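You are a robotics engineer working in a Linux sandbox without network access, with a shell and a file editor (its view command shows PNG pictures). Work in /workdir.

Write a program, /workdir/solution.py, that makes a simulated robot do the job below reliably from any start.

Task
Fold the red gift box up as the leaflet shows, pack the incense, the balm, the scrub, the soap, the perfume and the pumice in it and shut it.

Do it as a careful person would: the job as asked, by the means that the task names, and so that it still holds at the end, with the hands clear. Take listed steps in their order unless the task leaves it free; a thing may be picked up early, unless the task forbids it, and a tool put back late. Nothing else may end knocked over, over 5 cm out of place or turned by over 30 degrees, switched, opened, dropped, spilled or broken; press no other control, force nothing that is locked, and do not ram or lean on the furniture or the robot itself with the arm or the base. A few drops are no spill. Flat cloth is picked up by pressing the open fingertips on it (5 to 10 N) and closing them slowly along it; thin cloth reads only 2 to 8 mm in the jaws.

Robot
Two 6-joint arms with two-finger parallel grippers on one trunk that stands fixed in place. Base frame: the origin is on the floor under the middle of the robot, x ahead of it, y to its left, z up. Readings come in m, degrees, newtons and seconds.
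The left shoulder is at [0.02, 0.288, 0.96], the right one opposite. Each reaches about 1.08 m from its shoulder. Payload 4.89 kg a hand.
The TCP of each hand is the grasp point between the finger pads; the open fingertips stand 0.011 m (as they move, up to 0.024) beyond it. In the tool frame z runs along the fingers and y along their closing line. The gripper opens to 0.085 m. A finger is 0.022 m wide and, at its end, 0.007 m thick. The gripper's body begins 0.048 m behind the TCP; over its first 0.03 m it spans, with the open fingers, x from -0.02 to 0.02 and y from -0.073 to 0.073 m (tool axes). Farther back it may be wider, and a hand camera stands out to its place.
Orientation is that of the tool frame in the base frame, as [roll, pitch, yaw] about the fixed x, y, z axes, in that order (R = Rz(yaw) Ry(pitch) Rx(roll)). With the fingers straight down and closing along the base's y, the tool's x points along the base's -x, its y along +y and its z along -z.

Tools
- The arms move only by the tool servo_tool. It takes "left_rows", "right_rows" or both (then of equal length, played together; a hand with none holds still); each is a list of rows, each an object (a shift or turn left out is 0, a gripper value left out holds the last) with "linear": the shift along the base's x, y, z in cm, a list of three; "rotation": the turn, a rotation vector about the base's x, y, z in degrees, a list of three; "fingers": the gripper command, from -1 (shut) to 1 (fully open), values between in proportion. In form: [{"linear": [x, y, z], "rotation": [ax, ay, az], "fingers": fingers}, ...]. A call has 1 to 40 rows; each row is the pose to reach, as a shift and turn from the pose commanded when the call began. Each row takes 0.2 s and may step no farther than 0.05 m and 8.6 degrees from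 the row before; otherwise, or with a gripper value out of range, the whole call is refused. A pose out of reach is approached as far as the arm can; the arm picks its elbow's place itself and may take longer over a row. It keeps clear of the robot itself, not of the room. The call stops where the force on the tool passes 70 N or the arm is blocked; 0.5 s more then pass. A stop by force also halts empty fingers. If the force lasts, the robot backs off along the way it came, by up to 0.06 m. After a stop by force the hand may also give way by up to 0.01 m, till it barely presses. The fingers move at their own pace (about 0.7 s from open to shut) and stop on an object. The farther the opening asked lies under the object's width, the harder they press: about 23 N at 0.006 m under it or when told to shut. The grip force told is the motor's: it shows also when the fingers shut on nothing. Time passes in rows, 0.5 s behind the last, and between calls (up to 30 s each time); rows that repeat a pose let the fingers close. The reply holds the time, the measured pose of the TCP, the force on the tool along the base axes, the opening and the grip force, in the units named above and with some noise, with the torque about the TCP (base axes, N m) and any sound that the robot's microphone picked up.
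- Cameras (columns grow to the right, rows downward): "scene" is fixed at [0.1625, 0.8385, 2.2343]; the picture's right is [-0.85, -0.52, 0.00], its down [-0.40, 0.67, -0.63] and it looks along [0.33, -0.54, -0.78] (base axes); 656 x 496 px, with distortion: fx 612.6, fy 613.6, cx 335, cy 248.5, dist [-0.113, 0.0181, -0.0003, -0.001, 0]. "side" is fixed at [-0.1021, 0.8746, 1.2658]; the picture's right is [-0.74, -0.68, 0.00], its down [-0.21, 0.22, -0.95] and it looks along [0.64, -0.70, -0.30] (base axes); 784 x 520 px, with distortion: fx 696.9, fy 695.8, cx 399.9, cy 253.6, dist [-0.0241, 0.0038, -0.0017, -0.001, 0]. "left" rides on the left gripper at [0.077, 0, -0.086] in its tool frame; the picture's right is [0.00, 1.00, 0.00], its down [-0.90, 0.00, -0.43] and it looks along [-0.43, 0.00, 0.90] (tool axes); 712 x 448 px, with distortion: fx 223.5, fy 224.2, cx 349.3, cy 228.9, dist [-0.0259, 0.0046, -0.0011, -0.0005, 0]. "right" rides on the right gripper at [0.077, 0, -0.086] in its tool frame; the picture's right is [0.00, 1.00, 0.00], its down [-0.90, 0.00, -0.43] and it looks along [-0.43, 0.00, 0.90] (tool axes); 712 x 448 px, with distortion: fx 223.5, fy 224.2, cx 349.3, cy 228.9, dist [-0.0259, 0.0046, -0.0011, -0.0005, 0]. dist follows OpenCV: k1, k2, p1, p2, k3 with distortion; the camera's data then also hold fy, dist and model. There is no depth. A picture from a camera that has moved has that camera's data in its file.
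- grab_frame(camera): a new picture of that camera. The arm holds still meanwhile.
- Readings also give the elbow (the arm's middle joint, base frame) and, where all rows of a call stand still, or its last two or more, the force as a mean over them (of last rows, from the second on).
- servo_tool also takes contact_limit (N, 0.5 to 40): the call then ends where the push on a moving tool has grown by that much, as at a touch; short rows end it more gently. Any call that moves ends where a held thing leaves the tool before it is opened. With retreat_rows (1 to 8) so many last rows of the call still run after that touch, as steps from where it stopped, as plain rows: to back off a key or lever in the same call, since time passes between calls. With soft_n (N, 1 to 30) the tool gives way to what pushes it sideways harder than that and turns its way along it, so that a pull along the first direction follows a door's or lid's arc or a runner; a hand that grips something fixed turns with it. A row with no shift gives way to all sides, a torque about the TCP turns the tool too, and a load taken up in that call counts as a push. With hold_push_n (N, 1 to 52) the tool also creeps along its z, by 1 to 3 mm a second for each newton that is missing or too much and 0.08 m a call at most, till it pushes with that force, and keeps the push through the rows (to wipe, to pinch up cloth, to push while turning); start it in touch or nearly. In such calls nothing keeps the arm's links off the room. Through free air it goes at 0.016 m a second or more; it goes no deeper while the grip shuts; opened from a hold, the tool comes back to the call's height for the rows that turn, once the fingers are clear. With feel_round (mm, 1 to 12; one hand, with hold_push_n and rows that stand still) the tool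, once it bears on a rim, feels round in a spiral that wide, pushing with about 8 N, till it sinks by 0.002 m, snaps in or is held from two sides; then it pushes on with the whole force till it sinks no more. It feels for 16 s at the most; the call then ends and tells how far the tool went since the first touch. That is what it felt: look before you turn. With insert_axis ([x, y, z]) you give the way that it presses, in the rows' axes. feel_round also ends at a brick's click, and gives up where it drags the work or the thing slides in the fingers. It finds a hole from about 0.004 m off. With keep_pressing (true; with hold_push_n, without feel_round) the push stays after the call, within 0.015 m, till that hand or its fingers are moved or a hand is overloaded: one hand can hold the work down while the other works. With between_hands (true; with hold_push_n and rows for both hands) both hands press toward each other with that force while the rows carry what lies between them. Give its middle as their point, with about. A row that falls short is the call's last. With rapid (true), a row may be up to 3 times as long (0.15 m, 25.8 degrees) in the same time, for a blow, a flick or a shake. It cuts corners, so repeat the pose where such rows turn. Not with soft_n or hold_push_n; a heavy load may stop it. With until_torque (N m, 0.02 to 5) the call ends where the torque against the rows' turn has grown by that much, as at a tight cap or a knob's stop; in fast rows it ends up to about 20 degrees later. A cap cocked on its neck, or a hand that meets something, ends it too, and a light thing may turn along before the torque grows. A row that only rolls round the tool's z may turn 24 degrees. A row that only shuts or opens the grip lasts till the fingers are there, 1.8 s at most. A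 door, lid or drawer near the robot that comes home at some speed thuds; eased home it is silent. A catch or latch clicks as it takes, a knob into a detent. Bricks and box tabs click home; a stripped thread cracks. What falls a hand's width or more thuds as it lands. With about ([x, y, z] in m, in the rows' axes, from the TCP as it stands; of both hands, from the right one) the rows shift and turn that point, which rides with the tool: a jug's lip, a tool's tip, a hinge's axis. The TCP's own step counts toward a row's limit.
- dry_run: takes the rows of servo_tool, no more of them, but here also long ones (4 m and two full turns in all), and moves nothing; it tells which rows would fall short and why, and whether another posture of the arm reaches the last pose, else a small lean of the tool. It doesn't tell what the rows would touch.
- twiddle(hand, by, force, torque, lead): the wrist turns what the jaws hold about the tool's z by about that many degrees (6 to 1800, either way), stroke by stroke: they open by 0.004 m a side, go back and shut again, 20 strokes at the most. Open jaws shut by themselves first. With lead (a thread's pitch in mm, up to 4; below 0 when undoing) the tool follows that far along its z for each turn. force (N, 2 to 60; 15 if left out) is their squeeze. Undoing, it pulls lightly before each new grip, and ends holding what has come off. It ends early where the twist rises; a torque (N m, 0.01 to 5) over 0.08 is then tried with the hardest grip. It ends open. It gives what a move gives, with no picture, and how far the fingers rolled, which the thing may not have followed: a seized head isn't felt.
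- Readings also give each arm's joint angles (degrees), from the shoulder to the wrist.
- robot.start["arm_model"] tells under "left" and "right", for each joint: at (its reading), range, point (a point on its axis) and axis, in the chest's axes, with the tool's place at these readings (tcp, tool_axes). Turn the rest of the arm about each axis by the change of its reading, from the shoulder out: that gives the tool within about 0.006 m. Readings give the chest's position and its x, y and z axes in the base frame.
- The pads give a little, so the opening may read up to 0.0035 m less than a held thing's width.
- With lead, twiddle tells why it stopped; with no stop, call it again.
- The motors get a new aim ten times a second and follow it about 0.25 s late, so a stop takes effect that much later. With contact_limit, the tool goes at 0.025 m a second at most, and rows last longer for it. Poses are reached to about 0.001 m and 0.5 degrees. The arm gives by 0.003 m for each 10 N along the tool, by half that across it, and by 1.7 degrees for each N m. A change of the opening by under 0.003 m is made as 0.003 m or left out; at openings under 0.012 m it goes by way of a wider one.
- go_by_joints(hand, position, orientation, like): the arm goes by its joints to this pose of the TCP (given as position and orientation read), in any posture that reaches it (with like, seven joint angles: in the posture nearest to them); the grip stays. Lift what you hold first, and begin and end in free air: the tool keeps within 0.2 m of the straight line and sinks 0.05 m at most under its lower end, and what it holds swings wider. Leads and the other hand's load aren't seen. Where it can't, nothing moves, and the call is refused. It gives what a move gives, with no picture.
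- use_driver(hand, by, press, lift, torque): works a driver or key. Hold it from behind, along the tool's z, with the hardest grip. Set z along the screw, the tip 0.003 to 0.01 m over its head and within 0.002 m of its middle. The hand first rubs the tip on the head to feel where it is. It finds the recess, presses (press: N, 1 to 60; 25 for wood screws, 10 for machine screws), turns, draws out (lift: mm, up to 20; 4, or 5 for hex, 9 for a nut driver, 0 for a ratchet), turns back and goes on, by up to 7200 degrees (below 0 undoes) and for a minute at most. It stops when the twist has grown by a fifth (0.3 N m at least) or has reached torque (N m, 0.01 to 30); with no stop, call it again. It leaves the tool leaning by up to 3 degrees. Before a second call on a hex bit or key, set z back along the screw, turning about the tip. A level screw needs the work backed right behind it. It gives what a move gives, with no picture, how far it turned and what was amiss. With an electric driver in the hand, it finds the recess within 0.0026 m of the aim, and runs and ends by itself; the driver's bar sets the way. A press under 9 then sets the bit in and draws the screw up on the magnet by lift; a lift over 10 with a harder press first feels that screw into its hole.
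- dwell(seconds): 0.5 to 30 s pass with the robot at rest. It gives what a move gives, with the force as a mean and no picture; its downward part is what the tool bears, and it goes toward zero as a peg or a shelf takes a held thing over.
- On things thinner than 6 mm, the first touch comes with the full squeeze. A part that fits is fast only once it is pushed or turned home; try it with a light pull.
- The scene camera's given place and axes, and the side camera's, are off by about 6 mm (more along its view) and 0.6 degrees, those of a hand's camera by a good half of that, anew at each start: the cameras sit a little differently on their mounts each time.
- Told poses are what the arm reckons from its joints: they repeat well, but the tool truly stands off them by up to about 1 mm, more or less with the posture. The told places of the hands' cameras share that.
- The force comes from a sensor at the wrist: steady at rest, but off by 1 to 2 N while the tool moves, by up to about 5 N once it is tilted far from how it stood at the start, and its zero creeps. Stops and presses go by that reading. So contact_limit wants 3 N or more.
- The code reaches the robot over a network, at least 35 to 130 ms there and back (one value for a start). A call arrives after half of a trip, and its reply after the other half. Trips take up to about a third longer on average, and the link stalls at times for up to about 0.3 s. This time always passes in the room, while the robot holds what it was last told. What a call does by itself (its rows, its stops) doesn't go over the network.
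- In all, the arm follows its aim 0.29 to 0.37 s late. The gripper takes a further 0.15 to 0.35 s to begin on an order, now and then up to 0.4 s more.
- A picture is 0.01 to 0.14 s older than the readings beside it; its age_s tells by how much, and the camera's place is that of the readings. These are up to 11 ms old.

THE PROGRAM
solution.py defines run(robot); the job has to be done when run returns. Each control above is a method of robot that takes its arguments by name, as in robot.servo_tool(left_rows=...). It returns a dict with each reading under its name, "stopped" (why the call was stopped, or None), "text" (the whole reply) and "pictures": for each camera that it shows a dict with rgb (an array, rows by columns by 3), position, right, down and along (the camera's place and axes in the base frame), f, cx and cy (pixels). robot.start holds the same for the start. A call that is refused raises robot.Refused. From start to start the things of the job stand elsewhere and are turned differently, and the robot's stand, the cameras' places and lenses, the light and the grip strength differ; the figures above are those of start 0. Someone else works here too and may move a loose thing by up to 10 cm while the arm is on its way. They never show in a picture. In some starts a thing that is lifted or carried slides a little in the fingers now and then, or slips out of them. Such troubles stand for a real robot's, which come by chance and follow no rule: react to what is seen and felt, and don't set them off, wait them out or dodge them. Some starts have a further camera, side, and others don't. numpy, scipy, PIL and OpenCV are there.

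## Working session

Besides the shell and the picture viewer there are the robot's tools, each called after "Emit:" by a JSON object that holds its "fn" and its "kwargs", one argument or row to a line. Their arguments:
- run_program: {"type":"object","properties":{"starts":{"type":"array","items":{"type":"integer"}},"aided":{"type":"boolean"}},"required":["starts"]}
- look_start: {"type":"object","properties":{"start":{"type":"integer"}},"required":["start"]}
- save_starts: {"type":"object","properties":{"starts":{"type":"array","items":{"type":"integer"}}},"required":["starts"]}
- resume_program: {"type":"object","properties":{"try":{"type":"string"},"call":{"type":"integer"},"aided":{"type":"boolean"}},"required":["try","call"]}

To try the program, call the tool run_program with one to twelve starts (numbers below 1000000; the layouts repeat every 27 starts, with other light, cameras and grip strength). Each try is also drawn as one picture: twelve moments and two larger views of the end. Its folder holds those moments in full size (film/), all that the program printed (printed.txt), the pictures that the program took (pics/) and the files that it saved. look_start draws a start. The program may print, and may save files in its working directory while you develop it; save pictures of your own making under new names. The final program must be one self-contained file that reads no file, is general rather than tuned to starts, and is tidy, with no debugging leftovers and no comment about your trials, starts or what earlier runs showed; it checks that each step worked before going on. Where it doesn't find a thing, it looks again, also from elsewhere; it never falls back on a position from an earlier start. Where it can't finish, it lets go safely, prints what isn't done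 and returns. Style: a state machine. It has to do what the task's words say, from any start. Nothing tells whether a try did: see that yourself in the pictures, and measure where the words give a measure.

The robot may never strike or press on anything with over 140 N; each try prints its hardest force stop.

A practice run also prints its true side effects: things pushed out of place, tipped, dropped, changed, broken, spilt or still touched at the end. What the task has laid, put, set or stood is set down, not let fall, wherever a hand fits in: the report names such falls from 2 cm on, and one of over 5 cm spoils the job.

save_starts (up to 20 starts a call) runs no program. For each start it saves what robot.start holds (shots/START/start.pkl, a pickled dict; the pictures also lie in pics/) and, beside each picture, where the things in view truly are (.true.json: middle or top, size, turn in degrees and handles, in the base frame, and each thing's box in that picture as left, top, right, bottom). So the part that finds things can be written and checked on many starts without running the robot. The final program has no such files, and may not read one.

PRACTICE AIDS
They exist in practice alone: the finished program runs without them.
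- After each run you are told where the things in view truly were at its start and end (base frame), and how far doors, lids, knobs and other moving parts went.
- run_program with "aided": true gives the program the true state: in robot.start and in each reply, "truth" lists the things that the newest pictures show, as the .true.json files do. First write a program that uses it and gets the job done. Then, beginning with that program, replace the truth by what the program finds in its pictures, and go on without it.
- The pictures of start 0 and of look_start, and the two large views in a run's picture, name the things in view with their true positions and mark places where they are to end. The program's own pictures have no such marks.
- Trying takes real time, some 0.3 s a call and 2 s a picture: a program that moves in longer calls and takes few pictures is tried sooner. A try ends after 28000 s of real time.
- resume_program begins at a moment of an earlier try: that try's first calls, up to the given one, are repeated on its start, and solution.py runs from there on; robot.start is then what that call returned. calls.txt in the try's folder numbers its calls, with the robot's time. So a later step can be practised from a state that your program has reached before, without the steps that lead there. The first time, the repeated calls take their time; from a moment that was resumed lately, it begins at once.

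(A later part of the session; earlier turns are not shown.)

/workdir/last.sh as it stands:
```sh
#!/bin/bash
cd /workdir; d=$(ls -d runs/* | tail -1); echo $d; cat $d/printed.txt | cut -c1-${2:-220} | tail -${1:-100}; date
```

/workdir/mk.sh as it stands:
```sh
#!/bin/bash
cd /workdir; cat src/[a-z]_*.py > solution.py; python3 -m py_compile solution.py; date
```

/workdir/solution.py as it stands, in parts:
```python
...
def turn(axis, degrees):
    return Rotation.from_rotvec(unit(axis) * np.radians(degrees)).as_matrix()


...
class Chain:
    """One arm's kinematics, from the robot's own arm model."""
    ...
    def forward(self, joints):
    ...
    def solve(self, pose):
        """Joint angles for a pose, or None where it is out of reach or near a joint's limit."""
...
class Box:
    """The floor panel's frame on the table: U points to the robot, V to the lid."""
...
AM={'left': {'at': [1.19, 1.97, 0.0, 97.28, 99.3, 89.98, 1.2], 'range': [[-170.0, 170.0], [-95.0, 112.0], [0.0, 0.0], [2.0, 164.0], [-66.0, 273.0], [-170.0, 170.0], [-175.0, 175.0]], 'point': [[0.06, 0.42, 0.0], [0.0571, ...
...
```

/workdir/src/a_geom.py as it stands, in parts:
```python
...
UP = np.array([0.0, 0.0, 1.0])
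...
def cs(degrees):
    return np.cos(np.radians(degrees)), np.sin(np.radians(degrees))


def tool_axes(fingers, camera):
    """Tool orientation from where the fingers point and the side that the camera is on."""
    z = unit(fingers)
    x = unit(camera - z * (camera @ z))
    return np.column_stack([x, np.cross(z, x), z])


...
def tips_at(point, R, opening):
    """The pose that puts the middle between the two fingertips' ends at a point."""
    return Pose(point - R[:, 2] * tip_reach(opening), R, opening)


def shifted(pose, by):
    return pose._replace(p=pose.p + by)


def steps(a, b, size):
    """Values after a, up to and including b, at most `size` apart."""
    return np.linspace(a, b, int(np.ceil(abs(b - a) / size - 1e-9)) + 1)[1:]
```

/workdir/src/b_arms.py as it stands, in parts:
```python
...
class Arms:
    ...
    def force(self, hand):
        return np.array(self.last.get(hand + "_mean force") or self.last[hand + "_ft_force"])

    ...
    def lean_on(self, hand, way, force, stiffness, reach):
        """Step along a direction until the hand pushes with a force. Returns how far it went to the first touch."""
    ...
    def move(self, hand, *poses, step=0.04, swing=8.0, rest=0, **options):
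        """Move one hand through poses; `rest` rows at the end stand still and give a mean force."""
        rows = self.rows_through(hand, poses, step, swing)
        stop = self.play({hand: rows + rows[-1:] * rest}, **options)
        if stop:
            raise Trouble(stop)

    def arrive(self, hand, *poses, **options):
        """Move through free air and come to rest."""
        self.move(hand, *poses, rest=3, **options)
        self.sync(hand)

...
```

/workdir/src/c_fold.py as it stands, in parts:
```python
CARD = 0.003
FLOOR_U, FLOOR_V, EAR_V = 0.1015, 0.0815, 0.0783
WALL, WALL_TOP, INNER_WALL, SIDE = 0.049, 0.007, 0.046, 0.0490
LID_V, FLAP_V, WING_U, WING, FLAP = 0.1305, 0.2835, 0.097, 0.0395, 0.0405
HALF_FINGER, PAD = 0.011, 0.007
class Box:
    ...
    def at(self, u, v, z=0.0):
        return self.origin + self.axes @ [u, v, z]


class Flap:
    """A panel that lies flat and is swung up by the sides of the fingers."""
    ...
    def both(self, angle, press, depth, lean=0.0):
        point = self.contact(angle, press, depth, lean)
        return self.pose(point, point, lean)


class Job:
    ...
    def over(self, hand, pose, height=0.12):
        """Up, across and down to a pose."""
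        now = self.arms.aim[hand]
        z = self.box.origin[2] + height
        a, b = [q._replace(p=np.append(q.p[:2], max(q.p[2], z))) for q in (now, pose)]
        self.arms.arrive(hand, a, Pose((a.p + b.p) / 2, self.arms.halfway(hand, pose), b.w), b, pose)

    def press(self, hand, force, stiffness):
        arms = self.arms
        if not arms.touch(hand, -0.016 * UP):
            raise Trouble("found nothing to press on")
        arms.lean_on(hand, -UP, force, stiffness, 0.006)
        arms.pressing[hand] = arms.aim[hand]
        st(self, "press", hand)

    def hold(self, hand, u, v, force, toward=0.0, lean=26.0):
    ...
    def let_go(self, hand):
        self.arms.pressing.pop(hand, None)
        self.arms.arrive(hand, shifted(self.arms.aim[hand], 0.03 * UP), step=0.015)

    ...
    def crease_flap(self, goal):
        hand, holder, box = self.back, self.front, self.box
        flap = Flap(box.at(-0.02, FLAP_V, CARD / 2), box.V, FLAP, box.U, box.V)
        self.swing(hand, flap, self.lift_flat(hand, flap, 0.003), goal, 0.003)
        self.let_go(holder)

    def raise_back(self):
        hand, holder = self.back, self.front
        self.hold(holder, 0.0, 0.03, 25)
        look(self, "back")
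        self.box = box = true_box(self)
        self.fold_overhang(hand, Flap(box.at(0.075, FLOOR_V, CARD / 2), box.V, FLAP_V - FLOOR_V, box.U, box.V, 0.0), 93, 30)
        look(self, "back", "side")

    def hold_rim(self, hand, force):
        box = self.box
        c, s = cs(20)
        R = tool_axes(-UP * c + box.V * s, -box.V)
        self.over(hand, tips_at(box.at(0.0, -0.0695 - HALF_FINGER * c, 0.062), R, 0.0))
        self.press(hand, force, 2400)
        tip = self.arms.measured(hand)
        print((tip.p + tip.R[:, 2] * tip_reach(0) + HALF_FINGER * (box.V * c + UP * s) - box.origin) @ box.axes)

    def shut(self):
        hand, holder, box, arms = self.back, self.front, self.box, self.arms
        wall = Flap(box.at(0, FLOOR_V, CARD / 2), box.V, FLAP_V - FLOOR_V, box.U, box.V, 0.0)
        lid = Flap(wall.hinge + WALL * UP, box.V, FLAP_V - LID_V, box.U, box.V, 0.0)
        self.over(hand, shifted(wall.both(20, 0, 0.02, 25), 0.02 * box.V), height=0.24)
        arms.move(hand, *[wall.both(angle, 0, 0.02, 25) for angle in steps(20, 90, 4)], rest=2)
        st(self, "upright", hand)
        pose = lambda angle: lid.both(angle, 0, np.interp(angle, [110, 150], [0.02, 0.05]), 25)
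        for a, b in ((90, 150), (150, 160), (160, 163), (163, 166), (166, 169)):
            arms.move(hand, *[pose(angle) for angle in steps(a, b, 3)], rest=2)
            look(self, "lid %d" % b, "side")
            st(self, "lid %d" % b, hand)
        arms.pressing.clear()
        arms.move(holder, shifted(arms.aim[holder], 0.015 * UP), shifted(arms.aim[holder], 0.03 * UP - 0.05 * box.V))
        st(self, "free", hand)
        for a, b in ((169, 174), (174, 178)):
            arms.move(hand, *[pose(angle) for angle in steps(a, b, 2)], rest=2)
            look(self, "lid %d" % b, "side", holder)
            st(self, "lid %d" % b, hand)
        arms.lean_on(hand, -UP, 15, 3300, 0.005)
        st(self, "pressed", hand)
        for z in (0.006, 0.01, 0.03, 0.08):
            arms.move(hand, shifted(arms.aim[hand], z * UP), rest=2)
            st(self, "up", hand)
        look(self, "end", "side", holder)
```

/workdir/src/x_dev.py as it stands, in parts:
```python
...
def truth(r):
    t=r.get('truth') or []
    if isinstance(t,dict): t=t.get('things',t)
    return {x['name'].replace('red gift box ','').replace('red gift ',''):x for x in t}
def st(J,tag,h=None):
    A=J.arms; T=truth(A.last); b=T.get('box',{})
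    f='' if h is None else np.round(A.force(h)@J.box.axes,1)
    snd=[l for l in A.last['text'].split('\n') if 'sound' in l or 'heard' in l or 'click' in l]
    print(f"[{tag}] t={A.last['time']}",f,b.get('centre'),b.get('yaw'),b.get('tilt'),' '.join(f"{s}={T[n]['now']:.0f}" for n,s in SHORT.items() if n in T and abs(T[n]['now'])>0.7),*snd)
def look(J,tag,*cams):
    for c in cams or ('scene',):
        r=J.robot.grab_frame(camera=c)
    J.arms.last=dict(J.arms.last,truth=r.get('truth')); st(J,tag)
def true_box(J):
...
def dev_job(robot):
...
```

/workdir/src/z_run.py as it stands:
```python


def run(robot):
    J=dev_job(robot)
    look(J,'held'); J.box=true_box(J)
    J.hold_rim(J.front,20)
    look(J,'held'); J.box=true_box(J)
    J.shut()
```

```bash
cd /workdir
python3 - <<'E'
s=open('/workdir/src/c_fold.py').read()
i=s.index("    def hold_rim(self")
s=s[:i]+'''    def hold_rim(self, hand, force):
        box = self.box
        c, s = cs(40)
        R = tool_axes(-UP * c + box.V * s, -box.V)
        self.over(hand, tips_at(box.at(0.0, -FLOOR_V - 0.003, 0.062), R, 0.0))
        self.press(hand, force, 1800)

    def on_flap(self, ajar, bent, lean=10):
        """The pose whose fingertip corner lies on the tuck flap, for given angles of lid and flap."""
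        box = self.box
        (c, s), (fc, fs), (lc, ls) = cs(ajar), cs(bent - ajar), cs(lean)
        v = FLOOR_V - (FLAP_V - LID_V) * c - 0.027 * fc - CARD / 2 * fs
        z = CARD / 2 + WALL + (FLAP_V - LID_V) * s - 0.027 * fs + CARD / 2 * fc
        R = tool_axes(-UP * lc + box.V * ls, -box.V)
        return tips_at(box.at(0, v, z) + HALF_FINGER * R[:, 0], R, 0.0)

    def shut(self):
        hand, holder, box, arms = self.back, self.front, self.box, self.arms
        wall = Flap(box.at(0, FLOOR_V, CARD / 2), box.V, FLAP_V - FLOOR_V, box.U, box.V, 0.0)
        lid = Flap(wall.hinge + WALL * UP, box.V, FLAP_V - LID_V, box.U, box.V, 0.0)
        self.over(hand, shifted(wall.both(20, 0, 0.02, 25), 0.02 * box.V), height=0.24)
        arms.move(hand, *[wall.both(angle, 0, 0.02, 25) for angle in steps(20, 90, 4)], rest=2)
        st(self, "upright", hand)
        pose = lambda angle: lid.both(angle, 0, np.interp(angle, [110, 150], [0.02, 0.05]), 25)
        arms.move(hand, *[pose(angle) for angle in steps(90, 150, 3)], rest=2)
        look(self, "lid", "side")
        arms.pressing.clear()
        arms.move(holder, shifted(arms.aim[holder], 0.015 * UP), shifted(arms.aim[holder], 0.02 * UP - 0.05 * box.V))
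        above = self.on_flap(40, 55)
        arms.arrive(holder, shifted(above, -0.06 * box.V), above)
        st(self, "free", hand)
        arms.move(holder, *[self.on_flap(angle, 58) for angle in steps(40, 25, 3)], rest=2)
        st(self, "taken", holder)
        stop = tips_at(box.at(0, FLOOR_V + CARD / 2, 0.042) + HALF_FINGER * arms.aim[hand].R[:, 0], arms.aim[hand].R, 0.0)
        arms.arrive(hand, shifted(arms.aim[hand], 0.015 * UP), shifted(stop, 0.03 * UP + 0.02 * box.V), shifted(stop, 0.01 * box.V))
        arms.move(hand, stop, step=0.004, rest=2)
        st(self, "backed", hand)
        for ajar, bent in ((24, 70), (23, 82), (22, 94), (20, 104), (17, 106), (14, 104), (11, 99)):
            arms.move(holder, self.on_flap(ajar, bent), step=0.004, rest=2)
            st(self, "tuck %d %d %s" % (ajar, bent, arms.force(hand)), holder)
        arms.move(holder, shifted(arms.aim[holder], -0.012 * box.V + 0.004 * UP), step=0.004, rest=2)
        st(self, "off", holder)
        top = tips_at(box.at(0, -0.05, 0.095), tool_axes(-UP, -box.V), 0.0)
        arms.move(holder, shifted(top, -0.05 * box.V), top, rest=2)
        st(self, "above", holder)
        arms.move(holder, shifted(top, -0.040 * UP), step=0.005, rest=2)
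        st(self, "down", holder)
        arms.lean_on(holder, -UP, 15, 3300, 0.008)
        st(self, "pressed", holder)
        arms.move(hand, shifted(arms.aim[hand], 0.02 * box.V), shifted(arms.aim[hand], 0.05 * box.V + 0.1 * UP), rest=2)
        st(self, "unbacked", holder)
        for z in (0.006, 0.01, 0.03, 0.1):
            arms.move(holder, shifted(arms.aim[holder], z * UP), rest=2)
            st(self, "up", holder)
        self.robot.dwell(seconds=20)
        look(self, "end", "side")
'''
open('/workdir/src/c_fold.py','w').write(s)
open('/workdir/src/z_run.py','w').write('''

def run(robot):
    J=dev_job(robot)
    J.hold(J.front, -0.02, 0.18, 25)
    look(J,'held'); J.box=true_box(J)
    J.crease_flap(100)
    J.raise_back()
    J.let_go(J.front)
    look(J,'held'); J.box=true_box(J)
    J.hold_rim(J.front,20)
    look(J,'held'); J.box=true_box(J)
    J.shut()
''')
E
./mk.sh
```

```text
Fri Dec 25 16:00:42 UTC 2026
```

Emit:
{"fn": "resume_program", "kwargs": {
  "try": "024_start3",
  "call": 204,
  "aided": true
}}

```text
start 3: the program crashed; ended at 490 s after 28 calls; force stops 1, the hardest at 70 N; side effects: gift set is still touched; gift set flap is still touched; picture: runs/029_start3/film.png
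truly, at the start (base frame, m): red gift box middle [0.755, 0.047, 0.741], turned -175.0 degrees; incense middle [1.02, 0.349, 0.751], turned 4.0 degrees; red gift box inside top [0.755, 0.045, 0.743], turned -175.0 degrees; balm middle [0.828, 0.366, 0.751], turned 72.0 degrees; scrub middle [0.908, 0.261, 0.751], turned 23.0 degrees; soap middle [0.93, -0.348, 0.75], turned -129.0 degrees; perfume middle [0.732, -0.415, 0.751], turned -44.0 degrees; pumice middle [0.83, -0.407, 0.749], turned -4.0 degrees; red gift box right lid wing middle [0.658, -0.173, 0.741], turned to 0.0 degrees (shut 90.0, open 0.0); red gift box lid flap middle [0.782, -0.256, 0.741], turned to 0.0 degrees (shut 90.0, open 0.0); red gift box right back ear middle [0.639, -0.069, 0.741], turned to 0.0 degrees (shut 90.0, open 0.0); red gift box lid middle [0.773, -0.159, 0.741], turned to 0.0 degrees (shut 90.0, open 0.0); red gift box right front ear middle [0.62, 0.143, 0.741], turned to -0.0 degrees (shut 90.0, open 0.0); red gift box inner wall middle [0.741, 0.208, 0.741], turned to -0.0 degrees (shut 90.0, open 0.0); red gift box back wall middle [0.764, -0.059, 0.741], turned to -0.0 degrees (shut 90.0, open 0.0); red gift box wall top middle [0.743, 0.181, 0.741], turned to -0.0 degrees (shut 90.0, open 0.0)
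truly, at the end (base frame, m): red gift box middle [0.686, 0.047, 0.741], turned -179.0 degrees; incense middle [1.02, 0.349, 0.751], turned 4.0 degrees; red gift box inside top [0.686, 0.045, 0.743], turned -179.0 degrees; balm middle [0.828, 0.366, 0.751], turned 72.0 degrees; scrub middle [0.908, 0.261, 0.751], turned 23.0 degrees; soap middle [0.93, -0.348, 0.75], turned -129.0 degrees; perfume middle [0.732, -0.415, 0.751], turned -44.0 degrees; pumice middle [0.83, -0.407, 0.749], turned -4.0 degrees; red gift box back wall middle [0.688, -0.06, 0.742], turned to 0.9 degrees (shut 90.0, open 0.0); red gift box lid flap middle [0.691, -0.257, 0.741], turned to 0.2 degrees (shut 90.0, open 0.0); red gift box right back ear middle [0.613, -0.034, 0.766], turned to 87.6 degrees (shut 90.0, open 0.0); red gift box left back ear middle [0.761, -0.032, 0.765], turned to 87.3 degrees (shut 90.0, open 0.0); red gift box inner wall middle [0.685, 0.121, 0.766], turned to 85.8 degrees (shut 90.0, open 0.0); red gift box right side middle [0.584, 0.045, 0.766], turned to 89.6 degrees (shut 90.0, open 0.0); red gift box left side middle [0.787, 0.048, 0.766], turned to 91.3 degrees (shut 90.0, open 0.0); red gift box wall top middle [0.685, 0.125, 0.79], turned to 93.3 degrees (shut 90.0, open 0.0)
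truly, parts that move: red gift box right lid wing turns from 90 (shut) to 0 (open) degrees: 0 at the start, 0 to 90.7 on the way, 90.7 at the end; red gift box lid flap turns from 90 (shut) to 0 (open) degrees: 0 at the start, 0 to 102.7 on the way, 0.2 at the end; red gift box right back ear turns from 90 (shut) to 0 (open) degrees: 0 at the start, 0 to 87.7 on the way, 87.6 at the end; red gift box lid turns from 90 (shut) to 0 (open) degrees: 0 at the start, 0 to 0.1 on the way, 0 at the end; red gift box right front ear turns from 90 (shut) to 0 (open) degrees: -0 at the start, -0 to -0 on the way, -0 at the end; red gift box inner wall turns from 90 (shut) to 0 (open) degrees: -0 at the start, -0 to 85.8 on the way, 85.8 at the end; red gift box back wall turns from 90 (shut) to 0 (open) degrees: -0 at the start, -0.1 to 0.9 on the way, 0.9 at the end; red gift box wall top turns from 90 (shut) to 0 (open) degrees: -0 at the start, -0 to 93.3 on the way, 93.3 at the end
=438.9  [0.682, 0.041, 0.742] -179.0 0 ls=91 rbe=88 lbe=87 rw=91 lw=94
[press] t=448.2 [ 7.  -3.1 23.4] [0.682, 0.041, 0.741] -179.0 0 ls=91 rbe=88 lbe=87 rw=91 lw=94
[held] t=448.2  [0.682, 0.041, 0.741] -179.0 0 ls=91 rbe=88 lbe=87 rw=91 lw=94
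[table] t=462.6 [-0.3  0.8  1.2] [0.683, 0.041, 0.741] -179.0 0 ls=91 rbe=88 lbe=87 rw=91 lw=94
[edge -0.0007 -0.0006] t=467.0 [-1.2  8.8  0.9] [0.683, 0.041, 0.741] -179.0 0 ls=91 rbe=88 lbe=87 rw=91 lw=94
[A] t=469.0 [1.5 9.2 1.6] [0.683, 0.041, 0.741] -179.0 0 ls=91 rbe=88 lbe=87 flap=8 rw=91 lw=94
[lifted] t=472.4 [-1.  12.1  1.6] [0.683, 0.041, 0.742] -179.0 0 ls=91 rbe=88 lbe=87 flap=34 rw=91 lw=94
[swung] t=475.5 [0.1 3.7 3.1] [0.683, 0.041, 0.742] -179.0 0 ls=91 rbe=88 lbe=87 flap=103 rw=91 lw=94
[left] t=477.7 [ 0.1 -0.1 -0.3] [0.683, 0.041, 0.742] -179.0 0 ls=91 rbe=88 lbe=87 flap=51 rw=91 lw=94
[press] t=485.9 [ 6.8 -1.3 21.9] [0.683, 0.041, 0.741] -179.0 0 rs=90 ls=91 rbe=88 lbe=87 wt=93 iw=86 flap=51
[back] t=485.9  [0.683, 0.041, 0.741] -179.0 0 rs=90 ls=91 rbe=88 lbe=87 wt=93 iw=86 flap=51
Traceback (most recent call last):
  File "solution.py", line 597, in run
    J.raise_back()
    ~~~~~~~~~~~~^^
  File "solution.py", line 495, in raise_back
    self.fold_overhang(hand, Flap(box.at(0.075, FLOOR_V, CARD / 2), box.V, FLAP_V - FLOOR_V, box.U, box.V, 0.0), 93, 30)
    ~~~~~~~~~~~~~~~~~~^^^^^^^^^^^^^^^^^^^^^^^^^^^^^^^^^^^^^^^^^^^^^^^^^^^^^^^^^^^^^^^^^^^^^^^^^^^^^^^^^^^^^^^^^^^^^^^^^^
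  File "solution.py", line 353, in fold_overhang
    self.over(hand, shifted(flap.both(0, 0, 0.012, lean), 0.022 * flap.out))
    ~~~~~~~~~^^^^^^^^^^^^^^^^^^^^^^^^^^^^^^^^^^^^^^^^^^^^^^^^^^^^^^^^^^^^^^^
  File "solution.py", line 273, in over
    self.arms.arrive(hand, a, Pose((a.p + b.p) / 2, self.arms.halfway(hand, pose), b.w), b, pose)
    ~~~~~~~~~~~~~~~~^^^^^^^^^^^^^^^^^^^^^^^^^^^^^^^^^^^^^^^^^^^^^^^^^^^^^^^^^^^^^^^^^^^^^^^^^^^^^
  File "solution.py", line 197, in arrive
    self.move(hand, *poses, rest=3, **options)
    ~~~~~~~~~^^^^^^^^^^^^^^^^^^^^^^^^^^^^^^^^^
  File "solution.py", line 193, in move
    raise Trouble(stop)
<run_path>.Trouble: stopped in row 11 (right hand): the force on the tool passed its limit at 70 N (the readings are from after the stop); the commanded pose is now the measured one
```

```bash
cd /workdir && ./last.sh | head -26 | tail -20
```

```text
[A] t=469.0 [1.5 9.2 1.6] [0.683, 0.041, 0.741] -179.0 0 ls=91 rbe=88 lbe=87 flap=8 rw=91 lw=94
[lifted] t=472.4 [-1.  12.1  1.6] [0.683, 0.041, 0.742] -179.0 0 ls=91 rbe=88 lbe=87 flap=34 rw=91 lw=94
[swung] t=475.5 [0.1 3.7 3.1] [0.683, 0.041, 0.742] -179.0 0 ls=91 rbe=88 lbe=87 flap=103 rw=91 lw=94
[left] t=477.7 [ 0.1 -0.1 -0.3] [0.683, 0.041, 0.742] -179.0 0 ls=91 rbe=88 lbe=87 flap=51 rw=91 lw=94
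[press] t=485.9 [ 6.8 -1.3 21.9] [0.683, 0.041, 0.741] -179.0 0 rs=90 ls=91 rbe=88 lbe=87 wt=93 iw=86 flap=51
[back] t=485.9  [0.683, 0.041, 0.741] -179.0 0 rs=90 ls=91 rbe=88 lbe=87 wt=93 iw=86 flap=51
Traceback (most recent call last):
  File "solution.py", line 597, in run
    J.raise_back()
    ~~~~~~~~~~~~^^
  File "solution.py", line 495, in raise_back
    self.fold_overhang(hand, Flap(box.at(0.075, FLOOR_V, CARD / 2), box.V, FLAP_V - FLOOR_V, box.U, box.V, 0.0), 93, 30)
    ~~~~~~~~~~~~~~~~~~^^^^^^^^^^^^^^^^^^^^^^^^^^^^^^^^^^^^^^^^^^^^^^^^^^^^^^^^^^^^^^^^^^^^^^^^^^^^^^^^^^^^^^^^^^^^^^^^^^
  File "solution.py", line 353, in fold_overhang
    self.over(hand, shifted(flap.both(0, 0, 0.012, lean), 0.022 * flap.out))
    ~~~~~~~~~^^^^^^^^^^^^^^^^^^^^^^^^^^^^^^^^^^^^^^^^^^^^^^^^^^^^^^^^^^^^^^^
```

```bash
cd /workdir && sed -i 's/shifted(flap.both(0, 0, 0.012, lean), 0.022 \* flap.out)/shifted(flap.both(0, 0, 0.012, lean), (0.022 if lean == 50 else 0.05) * flap.out)/' src/c_fold.py && ./mk.sh
```

```text
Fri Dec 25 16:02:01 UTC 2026
```

Emit:
{"fn": "resume_program", "kwargs": {
  "try": "024_start3",
  "call": 204,
  "aided": true
}}

```text
start 3: the program crashed; ended at 488 s after 27 calls; force stops 0; side effects: gift set is still touched; picture: runs/030_start3/film.png
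truly, at the start (base frame, m): red gift box middle [0.755, 0.047, 0.741], turned -175.0 degrees; incense middle [1.02, 0.349, 0.751], turned 4.0 degrees; red gift box inside top [0.755, 0.045, 0.743], turned -175.0 degrees; balm middle [0.828, 0.366, 0.751], turned 72.0 degrees; scrub middle [0.908, 0.261, 0.751], turned 23.0 degrees; soap middle [0.93, -0.348, 0.75], turned -129.0 degrees; perfume middle [0.732, -0.415, 0.751], turned -44.0 degrees; pumice middle [0.83, -0.407, 0.749], turned -4.0 degrees; red gift box right lid wing middle [0.658, -0.173, 0.741], turned to 0.0 degrees (shut 90.0, open 0.0); red gift box lid flap middle [0.782, -0.256, 0.741], turned to 0.0 degrees (shut 90.0, open 0.0); red gift box right back ear middle [0.639, -0.069, 0.741], turned to 0.0 degrees (shut 90.0, open 0.0); red gift box lid middle [0.773, -0.159, 0.741], turned to 0.0 degrees (shut 90.0, open 0.0); red gift box right front ear middle [0.62, 0.143, 0.741], turned to -0.0 degrees (shut 90.0, open 0.0); red gift box inner wall middle [0.741, 0.208, 0.741], turned to -0.0 degrees (shut 90.0, open 0.0); red gift box back wall middle [0.764, -0.059, 0.741], turned to -0.0 degrees (shut 90.0, open 0.0); red gift box wall top middle [0.743, 0.181, 0.741], turned to -0.0 degrees (shut 90.0, open 0.0)
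truly, at the end (base frame, m): red gift box middle [0.683, 0.04, 0.741], turned -179.0 degrees; incense middle [1.02, 0.349, 0.751], turned 4.0 degrees; red gift box inside top [0.684, 0.039, 0.743], turned -179.0 degrees; balm middle [0.828, 0.366, 0.751], turned 72.0 degrees; scrub middle [0.908, 0.261, 0.751], turned 23.0 degrees; soap middle [0.93, -0.348, 0.75], turned -129.0 degrees; perfume middle [0.732, -0.415, 0.751], turned -44.0 degrees; pumice middle [0.83, -0.407, 0.749], turned -4.0 degrees; red gift box back wall middle [0.686, -0.066, 0.741], turned to 0.1 degrees (shut 90.0, open 0.0); red gift box left back ear middle [0.759, -0.037, 0.765], turned to 87.3 degrees (shut 90.0, open 0.0); red gift box right back ear middle [0.611, -0.041, 0.766], turned to 87.7 degrees (shut 90.0, open 0.0); red gift box inner wall middle [0.682, 0.115, 0.766], turned to 85.8 degrees (shut 90.0, open 0.0); red gift box left side middle [0.784, 0.043, 0.766], turned to 91.3 degrees (shut 90.0, open 0.0); red gift box right side middle [0.582, 0.038, 0.766], turned to 89.6 degrees (shut 90.0, open 0.0); red gift box wall top middle [0.682, 0.119, 0.79], turned to 93.3 degrees (shut 90.0, open 0.0); red gift box front wall middle [0.682, 0.122, 0.766], turned to 89.4 degrees (shut 90.0, open 0.0)
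truly, parts that move: red gift box right lid wing turns from 90 (shut) to 0 (open) degrees: 0 at the start, 0 to 90.7 on the way, 90.7 at the end; red gift box lid flap turns from 90 (shut) to 0 (open) degrees: 0 at the start, 0 to 101.7 on the way, 50.9 at the end; red gift box right back ear turns from 90 (shut) to 0 (open) degrees: 0 at the start, 0 to 87.7 on the way, 87.7 at the end; red gift box lid turns from 90 (shut) to 0 (open) degrees: 0 at the start, 0 to 0.1 on the way, 0.1 at the end; red gift box right front ear turns from 90 (shut) to 0 (open) degrees: -0 at the start, -0 to -0 on the way, -0 at the end; red gift box inner wall turns from 90 (shut) to 0 (open) degrees: -0 at the start, -0 to 85.8 on the way, 85.8 at the end; red gift box back wall turns from 90 (shut) to 0 (open) degrees: -0 at the start, -0.1 to 0.1 on the way, 0.1 at the end; red gift box wall top turns from 90 (shut) to 0 (open) degrees: -0 at the start, -0 to 93.3 on the way, 93.3 at the end
[start] t=438.9  [0.682, 0.041, 0.742] -179.0 0 ls=91 rbe=88 lbe=87 rw=91 lw=94
[press] t=448.2 [ 6.9 -2.9 23.5] [0.682, 0.041, 0.741] -179.0 0 ls=91 rbe=88 lbe=87 rw=91 lw=94
[held] t=448.2  [0.682, 0.041, 0.741] -179.0 0 ls=91 rbe=88 lbe=87 rw=91 lw=94
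[table] t=461.1 [-0.4  0.4  0.9] [0.683, 0.041, 0.741] -179.0 0 ls=91 rbe=88 lbe=87 rw=91 lw=94
[edge -0.0005 -0.0005] t=465.5 [0.6 8.8 1.4] [0.683, 0.041, 0.741] -179.0 0 ls=91 rbe=88 lbe=87 rw=91 lw=94
[A] t=467.6 [-0.4  9.2  1.2] [0.683, 0.041, 0.741] -179.0 0 ls=91 rbe=88 lbe=87 flap=8 rw=91 lw=94
[lifted] t=471.0 [-0.8 12.6  1.7] [0.683, 0.041, 0.742] -179.0 0 ls=91 rbe=88 lbe=87 flap=33 rw=91 lw=94
[swung] t=474.1 [-0.  4.  3.] [0.683, 0.041, 0.742] -179.0 0 ls=91 rbe=88 lbe=87 flap=102 rw=91 lw=94
[left] t=476.3 [ 0.2 -0.3 -0.5] [0.683, 0.041, 0.742] -179.0 0 ls=91 rbe=88 lbe=87 flap=51 rw=91 lw=94
[press] t=484.6 [ 6.7 -1.5 21.9] [0.683, 0.041, 0.741] -179.0 0 rs=90 ls=91 rbe=88 lbe=87 wt=93 iw=86 flap=51
[back] t=484.6  [0.683, 0.041, 0.741] -179.0 0 rs=90 ls=91 rbe=88 lbe=87 fw=89 wt=93 iw=86 flap=51
Traceback (most recent call last):
  File "solution.py", line 597, in run
    J.raise_back()
    ~~~~~~~~~~~~^^
  File "solution.py", line 495, in raise_back
    self.fold_overhang(hand, Flap(box.at(0.075, FLOOR_V, CARD / 2), box.V, FLAP_V - FLOOR_V, box.U, box.V, 0.0), 93, 30)
    ~~~~~~~~~~~~~~~~~~^^^^^^^^^^^^^^^^^^^^^^^^^^^^^^^^^^^^^^^^^^^^^^^^^^^^^^^^^^^^^^^^^^^^^^^^^^^^^^^^^^^^^^^^^^^^^^^^^^
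  File "solution.py", line 353, in fold_overhang
    self.over(hand, shifted(flap.both(0, 0, 0.012, lean), (0.022 if lean == 50 else 0.05) * flap.out))
    ~~~~~~~~~^^^^^^^^^^^^^^^^^^^^^^^^^^^^^^^^^^^^^^^^^^^^^^^^^^^^^^^^^^^^^^^^^^^^^^^^^^^^^^^^^^^^^^^^^
  File "solution.py", line 273, in over
    self.arms.arrive(hand, a, Pose((a.p + b.p) / 2, self.arms.halfway(hand, pose), b.w), b, pose)
    ~~~~~~~~~~~~~~~~^^^^^^^^^^^^^^^^^^^^^^^^^^^^^^^^^^^^^^^^^^^^^^^^^^^^^^^^^^^^^^^^^^^^^^^^^^^^^
  File "solution.py", line 197, in arrive
    self.move(hand, *poses, rest=3, **options)
    ~~~~~~~~~^^^^^^^^^^^^^^^^^^^^^^^^^^^^^^^^^
  File "solution.py", line 193, in move
    raise Trouble(stop)
<run_path>.Trouble: stopped in row 9 (right hand): the arm was blocked; the commanded pose is now the measured one
```

```bash
cd /workdir && ./last.sh | head -26 | tail -16
```

```text
[press] t=484.6 [ 6.7 -1.5 21.9] [0.683, 0.041, 0.741] -179.0 0 rs=90 ls=91 rbe=88 lbe=87 wt=93 iw=86 flap=51
[back] t=484.6  [0.683, 0.041, 0.741] -179.0 0 rs=90 ls=91 rbe=88 lbe=87 fw=89 wt=93 iw=86 flap=51
Traceback (most recent call last):
  File "solution.py", line 597, in run
    J.raise_back()
    ~~~~~~~~~~~~^^
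  File "solution.py", line 495, in raise_back
    self.fold_overhang(hand, Flap(box.at(0.075, FLOOR_V, CARD / 2), box.V, FLAP_V - FLOOR_V, box.U, box.V, 0.0), 93, 30)
    ~~~~~~~~~~~~~~~~~~^^^^^^^^^^^^^^^^^^^^^^^^^^^^^^^^^^^^^^^^^^^^^^^^^^^^^^^^^^^^^^^^^^^^^^^^^^^^^^^^^^^^^^^^^^^^^^^^^^
  File "solution.py", line 353, in fold_overhang
    self.over(hand, shifted(flap.both(0, 0, 0.012, lean), (0.022 if lean == 50 else 0.05) * flap.out))
    ~~~~~~~~~^^^^^^^^^^^^^^^^^^^^^^^^^^^^^^^^^^^^^^^^^^^^^^^^^^^^^^^^^^^^^^^^^^^^^^^^^^^^^^^^^^^^^^^^^
```

```bash
cd /workdir && cat > dev/t1.py <<'E'
import sys; sys.path.insert(0,'/workdir')
from solution import *
ch=Chain(AM['right'],np.array([0,0,.96]))
box=Box(np.array([.682,.041,.74]),turn(UP,-179)[:,1])
flap=Flap(box.at(0.075, FLOOR_V, CARD / 2), box.V, FLAP_V - FLOOR_V, box.U, box.V, 0.0)
for out,z in ((0.022,0.1),(0.022,0),(0.05,0.1),(0.05,0.05),(0.05,0)):
    p=shifted(flap.both(0, 0, 0.012, 30), out * flap.out+z*UP)
    q=ch.solve(p); print(out,z,q.round(0),p.p); print(ch.forward(q)[2][2:].round(3).tolist())
E
python3 dev/t1.py; ls runs/030_start3/film; python3 - <<'E'
import cv2,numpy as np
a=cv2.imread('/workdir/runs/030_start3/film.png'); cv2.imwrite('/workdir/dev/a.png',a[600:])
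E
```

```text
0.022 0.1 [ -12.   23.  113.  129.   61. -105.] [ 0.6126 -0.2814  0.8451]
[[0.226, -0.449, 1.35], [0.491, -0.506, 1.068], [0.518, -0.382, 1.068], [0.614, -0.352, 0.968]]
0.022 0 [ -12.   35.  115.  143.   61. -105.] [ 0.6126 -0.2814  0.7451]
[[0.3, -0.465, 1.308], [0.491, -0.506, 0.968], [0.518, -0.382, 0.968], [0.614, -0.352, 0.868]]
0.05 0.1 [ -15.   23.  113.  127.   61. -108.] [ 0.6131 -0.3094  0.8451]
[[0.223, -0.456, 1.351], [0.487, -0.527, 1.07], [0.52, -0.405, 1.07], [0.614, -0.38, 0.968]]
0.05 0.05 [ -15.   29.  114.  134.   61. -108.] [ 0.6131 -0.3094  0.7951]
[[0.259, -0.466, 1.333], [0.487, -0.527, 1.02], [0.52, -0.405, 1.02], [0.614, -0.38, 0.918]]
0.05 0 [ -15.   35.  115.  141.   61. -108.] [ 0.6131 -0.3094  0.7451]
[[0.296, -0.476, 1.309], [0.487, -0.527, 0.97], [0.52, -0.405, 0.97], [0.614, -0.38, 0.868]]
00_439s.png
01_439s.png
02_439s.png
03_439s.png
04_439s.png
05_448s.png
06_448s.png
07_474s.png
08_474s.png
09_485s.png
10_485s.png
11_488s.png
```

View /workdir/dev/a.png

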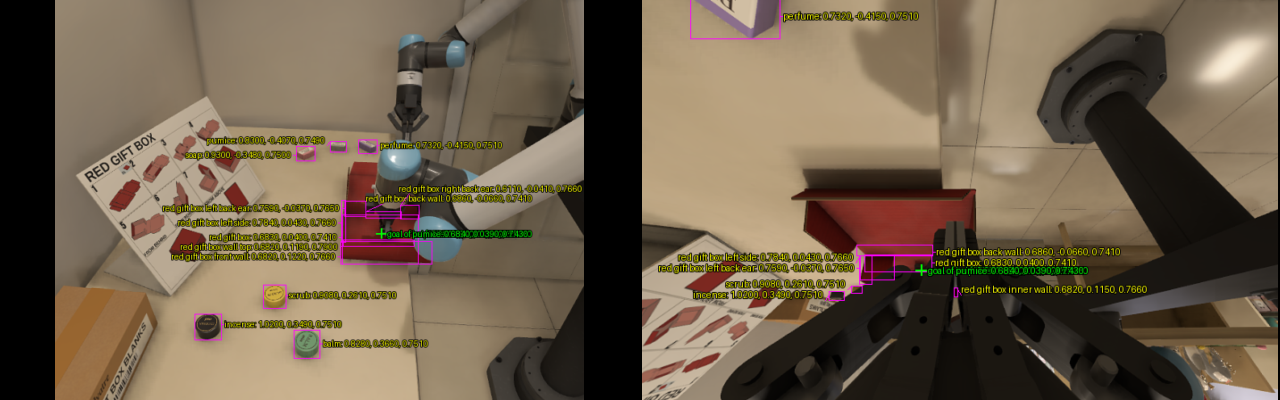

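```bash
cd /workdir; sed -i 's/else 0.05) \* flap.out/else 0.04) * flap.out/; s/box.V, 0.0), 93, 30)/box.V, 0.0), 93, 20)/' src/c_fold.py && ./mk.sh; grep -n "484.6" runs/030_start3/calls.txt
```

```text
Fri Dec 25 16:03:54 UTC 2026
228:228 484.6 s servo_tool
```

Emit:
{"fn": "resume_program", "kwargs": {
  "try": "024_start3",
  "call": 204,
  "aided": true
}}

```text
start 3: the program crashed; ended at 566 s after 60 calls; force stops 0; side effects: gift set lid is still touched; picture: runs/031_start3/film.png
truly, at the start (base frame, m): red gift box middle [0.755, 0.047, 0.741], turned -175.0 degrees; incense middle [1.02, 0.349, 0.751], turned 4.0 degrees; red gift box inside top [0.755, 0.045, 0.743], turned -175.0 degrees; balm middle [0.828, 0.366, 0.751], turned 72.0 degrees; scrub middle [0.908, 0.261, 0.751], turned 23.0 degrees; soap middle [0.93, -0.348, 0.75], turned -129.0 degrees; perfume middle [0.732, -0.415, 0.751], turned -44.0 degrees; pumice middle [0.83, -0.407, 0.749], turned -4.0 degrees; red gift box right lid wing middle [0.658, -0.173, 0.741], turned to 0.0 degrees (shut 90.0, open 0.0); red gift box lid flap middle [0.782, -0.256, 0.741], turned to 0.0 degrees (shut 90.0, open 0.0); red gift box right back ear middle [0.639, -0.069, 0.741], turned to 0.0 degrees (shut 90.0, open 0.0); red gift box lid middle [0.773, -0.159, 0.741], turned to 0.0 degrees (shut 90.0, open 0.0); red gift box right front ear middle [0.62, 0.143, 0.741], turned to -0.0 degrees (shut 90.0, open 0.0); red gift box inner wall middle [0.741, 0.208, 0.741], turned to -0.0 degrees (shut 90.0, open 0.0); red gift box back wall middle [0.764, -0.059, 0.741], turned to -0.0 degrees (shut 90.0, open 0.0); red gift box wall top middle [0.743, 0.181, 0.741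], turned to -0.0 degrees (shut 90.0, open 0.0)
truly, at the end (base frame, m): red gift box middle [0.685, 0.048, 0.741], turned -179.0 degrees; incense middle [1.02, 0.349, 0.751], turned 4.0 degrees; balm middle [0.828, 0.366, 0.751], turned 72.0 degrees; scrub middle [0.908, 0.261, 0.751], turned 23.0 degrees; soap middle [0.93, -0.348, 0.75], turned -129.0 degrees; perfume middle [0.732, -0.415, 0.751], turned -44.0 degrees; pumice middle [0.83, -0.407, 0.749], turned -4.0 degrees; red gift box wall top middle [0.684, 0.126, 0.79], turned to 92.4 degrees (shut 90.0, open 0.0); red gift box back wall middle [0.686, -0.035, 0.766], turned to 87.6 degrees (shut 90.0, open 0.0); red gift box lid flap middle [0.684, 0.118, 0.764], turned to 83.9 degrees (shut 90.0, open 0.0); red gift box front wall middle [0.684, 0.13, 0.766], turned to 89.5 degrees (shut 90.0, open 0.0); red gift box lid middle [0.685, 0.041, 0.787], turned to 94.9 degrees (shut 90.0, open 0.0); red gift box right back ear middle [0.612, -0.032, 0.766], turned to 89.4 degrees (shut 90.0, open 0.0); red gift box left back ear middle [0.76, -0.03, 0.765], turned to 89.5 degrees (shut 90.0, open 0.0); red gift box left lid wing middle [0.781, 0.044, 0.768], turned to 93.2 degrees (shut 90.0, open 0.0); red gift box right lid wing middle [0.588, 0.042, 0.768], turned to 89.9 degrees (shut 90.0, open 0.0)
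truly, parts that move: red gift box right lid wing turns from 90 (shut) to 0 (open) degrees: 0 at the start, 0 to 90.7 on the way, 89.9 at the end; red gift box lid flap turns from 90 (shut) to 0 (open) degrees: 0 at the start, 0 to 102.7 on the way, 83.9 at the end; red gift box right back ear turns from 90 (shut) to 0 (open) degrees: 0 at the start, 0 to 90 on the way, 89.4 at the end; red gift box lid turns from 90 (shut) to 0 (open) degrees: 0 at the start, 0 to 94.9 on the way, 94.9 at the end; red gift box right front ear turns from 90 (shut) to 0 (open) degrees: -0 at the start, -0 to -0 on the way, -0 at the end; red gift box inner wall turns from 90 (shut) to 0 (open) degrees: -0 at the start, -0 to 87.6 on the way, 87.6 at the end; red gift box back wall turns from 90 (shut) to 0 (open) degrees: -0 at the start, -0.1 to 90.5 on the way, 87.6 at the end; red gift box wall top turns from 90 (shut) to 0 (open) degrees: -0 at the start, -0 to 93.3 on the way, 92.4 at the end
=94
[lid] t=533.9  [0.685, 0.044, 0.741] -179.0 0 rbe=90 fw=90 wt=93 iw=86 bw=90 lid=59 flap=51 rw=91 lw=94
[free] t=537.7 [-1.3 -0.3  0.9] [0.685, 0.047, 0.741] -179.0 0 rbe=90 lbe=90 wt=93 iw=86 bw=90 lid=58 flap=51 rw=91 lw=94
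[taken] t=539.7 [-0.1 -0.1 -0.2] [0.685, 0.046, 0.741] -179.0 0 rbe=90 fw=89 wt=93 iw=86 bw=90 lid=66 flap=52 rw=91 lw=94
[backed] t=544.4 [-1.5  0.7 -0.4] [0.685, 0.044, 0.742] -179.0 0 rbe=90 lbe=90 fw=89 wt=93 iw=86 bw=90 lid=65 flap=56 rw=91
[tuck 24 70 [ 1.63 -1.12 -0.51]] t=545.8 [ 0.2 -1.9  0.5] [0.685, 0.044, 0.741] -179.0 0 rbe=90 lbe=90 fw=89 wt=93 iw=86 bw=90 lid=66 flap=68 rw=91
[tuck 23 82 [ 1.69 -2.1  -0.5 ]] t=547.3 [-0.1 -2.7  1.1] [0.685, 0.044, 0.741] -179.0 0 rbe=90 lbe=90 fw=89 wt=93 iw=86 bw=90 lid=67 flap=78 rw=91
[tuck 22 94 [ 1.62 -2.81 -0.47]] t=548.7 [-0.6 -3.8  0.9] [0.685, 0.044, 0.741] -179.0 0 rbe=90 lbe=90 fw=89 wt=93 iw=86 bw=90 lid=68 flap=89 lw=94
[tuck 20 104 [ 1.65 -3.65 -0.48]] t=550.1 [ 0.1 -3.7  1.2] [0.685, 0.044, 0.741] -179.0 0 rbe=90 lbe=90 fw=89 wt=93 iw=86 bw=90 lid=70 flap=100 lw=94
[tuck 17 106 [ 1.71 -3.91 -0.5 ]] t=551.6 [ 0.4 -3.8  0.8] [0.685, 0.044, 0.741] -179.0 0 rbe=90 lbe=90 fw=89 wt=93 iw=86 bw=90 lid=74 flap=102 lw=94
[tuck 14 104 [ 1.69 -3.08 -0.53]] t=553.0 [ 0.3 -2.5  0.4] [0.685, 0.044, 0.741] -179.0 0 rbe=90 lbe=90 fw=89 wt=93 iw=86 bw=90 lid=76 flap=100 lw=94
[tuck 11 99 [ 1.69 -2.61 -0.49]] t=554.6 [-0.3 -2.5  1. ] [0.686, 0.044, 0.741] -179.0 0 rbe=90 lbe=90 fw=89 wt=93 iw=86 bw=90 lid=79 flap=96 lw=94
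[off] t=556.5 [ 0.4  0.2 -0.7] [0.685, 0.048, 0.741] -179.0 0 rbe=89 lbe=89 fw=89 wt=93 iw=86 bw=86 lid=82 flap=92 lw=94
[above] t=558.3 [-0.2  0.2 -0.3] [0.685, 0.048, 0.741] -179.0 0 rbe=89 lbe=89 fw=89 wt=93 iw=86 bw=86 lid=82 flap=92 rw=91
[down] t=560.9 [-0.3 -0.3  0.4] [0.685, 0.048, 0.741] -179.0 0 rbe=89 lbe=90 fw=89 wt=93 iw=86 bw=87 lid=91 flap=88 lw=93
Traceback (most recent call last):
  File "solution.py", line 602, in run
    J.shut()
    ~~~~~~^^
  File "solution.py", line 545, in shut
    arms.lean_on(holder, -UP, 15, 3300, 0.008)
    ~~~~~~~~~~~~^^^^^^^^^^^^^^^^^^^^^^^^^^^^^^
  File "solution.py", line 182, in lean_on
    raise Trouble("the %s hand felt nothing to push on" % hand)
<run_path>.Trouble: the left hand felt nothing to push on
```

```bash
cd /workdir && ./last.sh | head -26 | tail -16
```

```text
[press] t=485.0 [ 6.7 -1.5 21.5] [0.683, 0.041, 0.741] -179.0 0 rs=90 ls=91 rbe=88 lbe=87 wt=93 iw=86 flap=51
[back] t=485.0  [0.683, 0.041, 0.741] -179.0 0 rs=90 ls=91 rbe=88 lbe=87 wt=93 iw=86 flap=51
[swung] t=505.7 [-1.5  0.6 -0. ] [0.684, 0.041, 0.741] -178.0 0 rs=90 ls=91 rbe=89 lbe=89 iw=86 bw=86 flap=51 rw=91
[left] t=510.9 [-1.4  0.1 -0.4] [0.684, 0.041, 0.741] -178.0 0 rs=90 ls=91 rbe=88 lbe=88 wt=93 iw=86 bw=40 flap=51
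[back] t=510.9  [0.684, 0.041, 0.741] -178.0 0 rs=90 ls=91 rbe=88 lbe=88 wt=93 iw=86 bw=40 flap=51
[held] t=512.6  [0.684, 0.042, 0.741] -178.0 0 rs=90 rbe=88 lbe=88 wt=93 iw=86 bw=40 flap=51 rw=91
[press] t=520.5 [ 1.6 -3.7 16.5] [0.685, 0.045, 0.741] -179.0 0 rs=90 ls=91 fw=90 wt=93 iw=86 flap=51 rw=91
[held] t=520.5  [0.685, 0.045, 0.741] -179.0 0 rs=90 ls=91 rbe=88 fw=90 wt=93 iw=86 flap=51 rw=91
[upright] t=528.9 [-1.8  0.3 -0.5] [0.685, 0.044, 0.741] -179.0 0 rs=90 ls=91 fw=90 wt=93 iw=86 lid=7 flap=51 rw=91 lw=94
[lid] t=533.9  [0.685, 0.044, 0.741] -179.0 0 rbe=90 fw=90 wt=93 iw=86 bw=90 lid=59 flap=51 rw=91 lw=94
[free] t=537.7 [-1.3 -0.3  0.9] [0.685, 0.047, 0.741] -179.0 0 rbe=90 lbe=90 wt=93 iw=86 bw=90 lid=58 flap=51 rw=91 lw=94
[taken] t=539.7 [-0.1 -0.1 -0.2] [0.685, 0.046, 0.741] -179.0 0 rbe=90 fw=89 wt=93 iw=86 bw=90 lid=66 flap=52 rw=91 lw=94
[backed] t=544.4 [-1.5  0.7 -0.4] [0.685, 0.044, 0.742] -179.0 0 rbe=90 lbe=90 fw=89 wt=93 iw=86 bw=90 lid=65 flap=56 rw=91
[tuck 24 70 [ 1.63 -1.12 -0.51]] t=545.8 [ 0.2 -1.9  0.5] [0.685, 0.044, 0.741] -179.0 0 rbe=90 lbe=90 fw=89 wt=93 iw=86 bw=90 lid=66 flap=68 rw=91
[tuck 23 82 [ 1.69 -2.1  -0.5 ]] t=547.3 [-0.1 -2.7  1.1] [0.685, 0.044, 0.741] -179.0 0 rbe=90 lbe=90 fw=89 wt=93 iw=86 bw=90 lid=67 flap=78 rw=91
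[tuck 22 94 [ 1.62 -2.81 -0.47]] t=548.7 [-0.6 -3.8  0.9] [0.685, 0.044, 0.741] -179.0 0 rbe=90 lbe=90 fw=89 wt=93 iw=86 bw=90 lid=68 flap=89 lw=94
```

```bash
cd /workdir && tail -4 runs/031_start3/calls.txt; cat > src/z_run.py <<'E'


def run(robot):
    J=dev_job(robot); arms=J.arms; box=J.box; hand,holder=J.back,J.front
    for z in (0.002,0.002,0.004,0.01,0.1):
        arms.move(holder, shifted(arms.aim[holder], z * UP), rest=4)
        st(J, "up", holder)
    robot.dwell(seconds=10)
    look(J, "end", "side"); print(truth(arms.last)['lid'])
    arms.move(hand, shifted(arms.aim[hand], 0.02 * box.V), shifted(arms.aim[hand], 0.05 * box.V + 0.1 * UP), rest=2)
    look(J, "end", "scene")
    for i in range(3):
        robot.dwell(seconds=30)
        look(J, "end", "side"); print({k:v['now'] for k,v in truth(arms.last).items() if 'now' in v})
E
./mk.sh
```

```text
261 560.9 s servo_tool
262 562.6 s servo_tool
263 564.2 s servo_tool
264 565.9 s servo_tool
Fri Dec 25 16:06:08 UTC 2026
```

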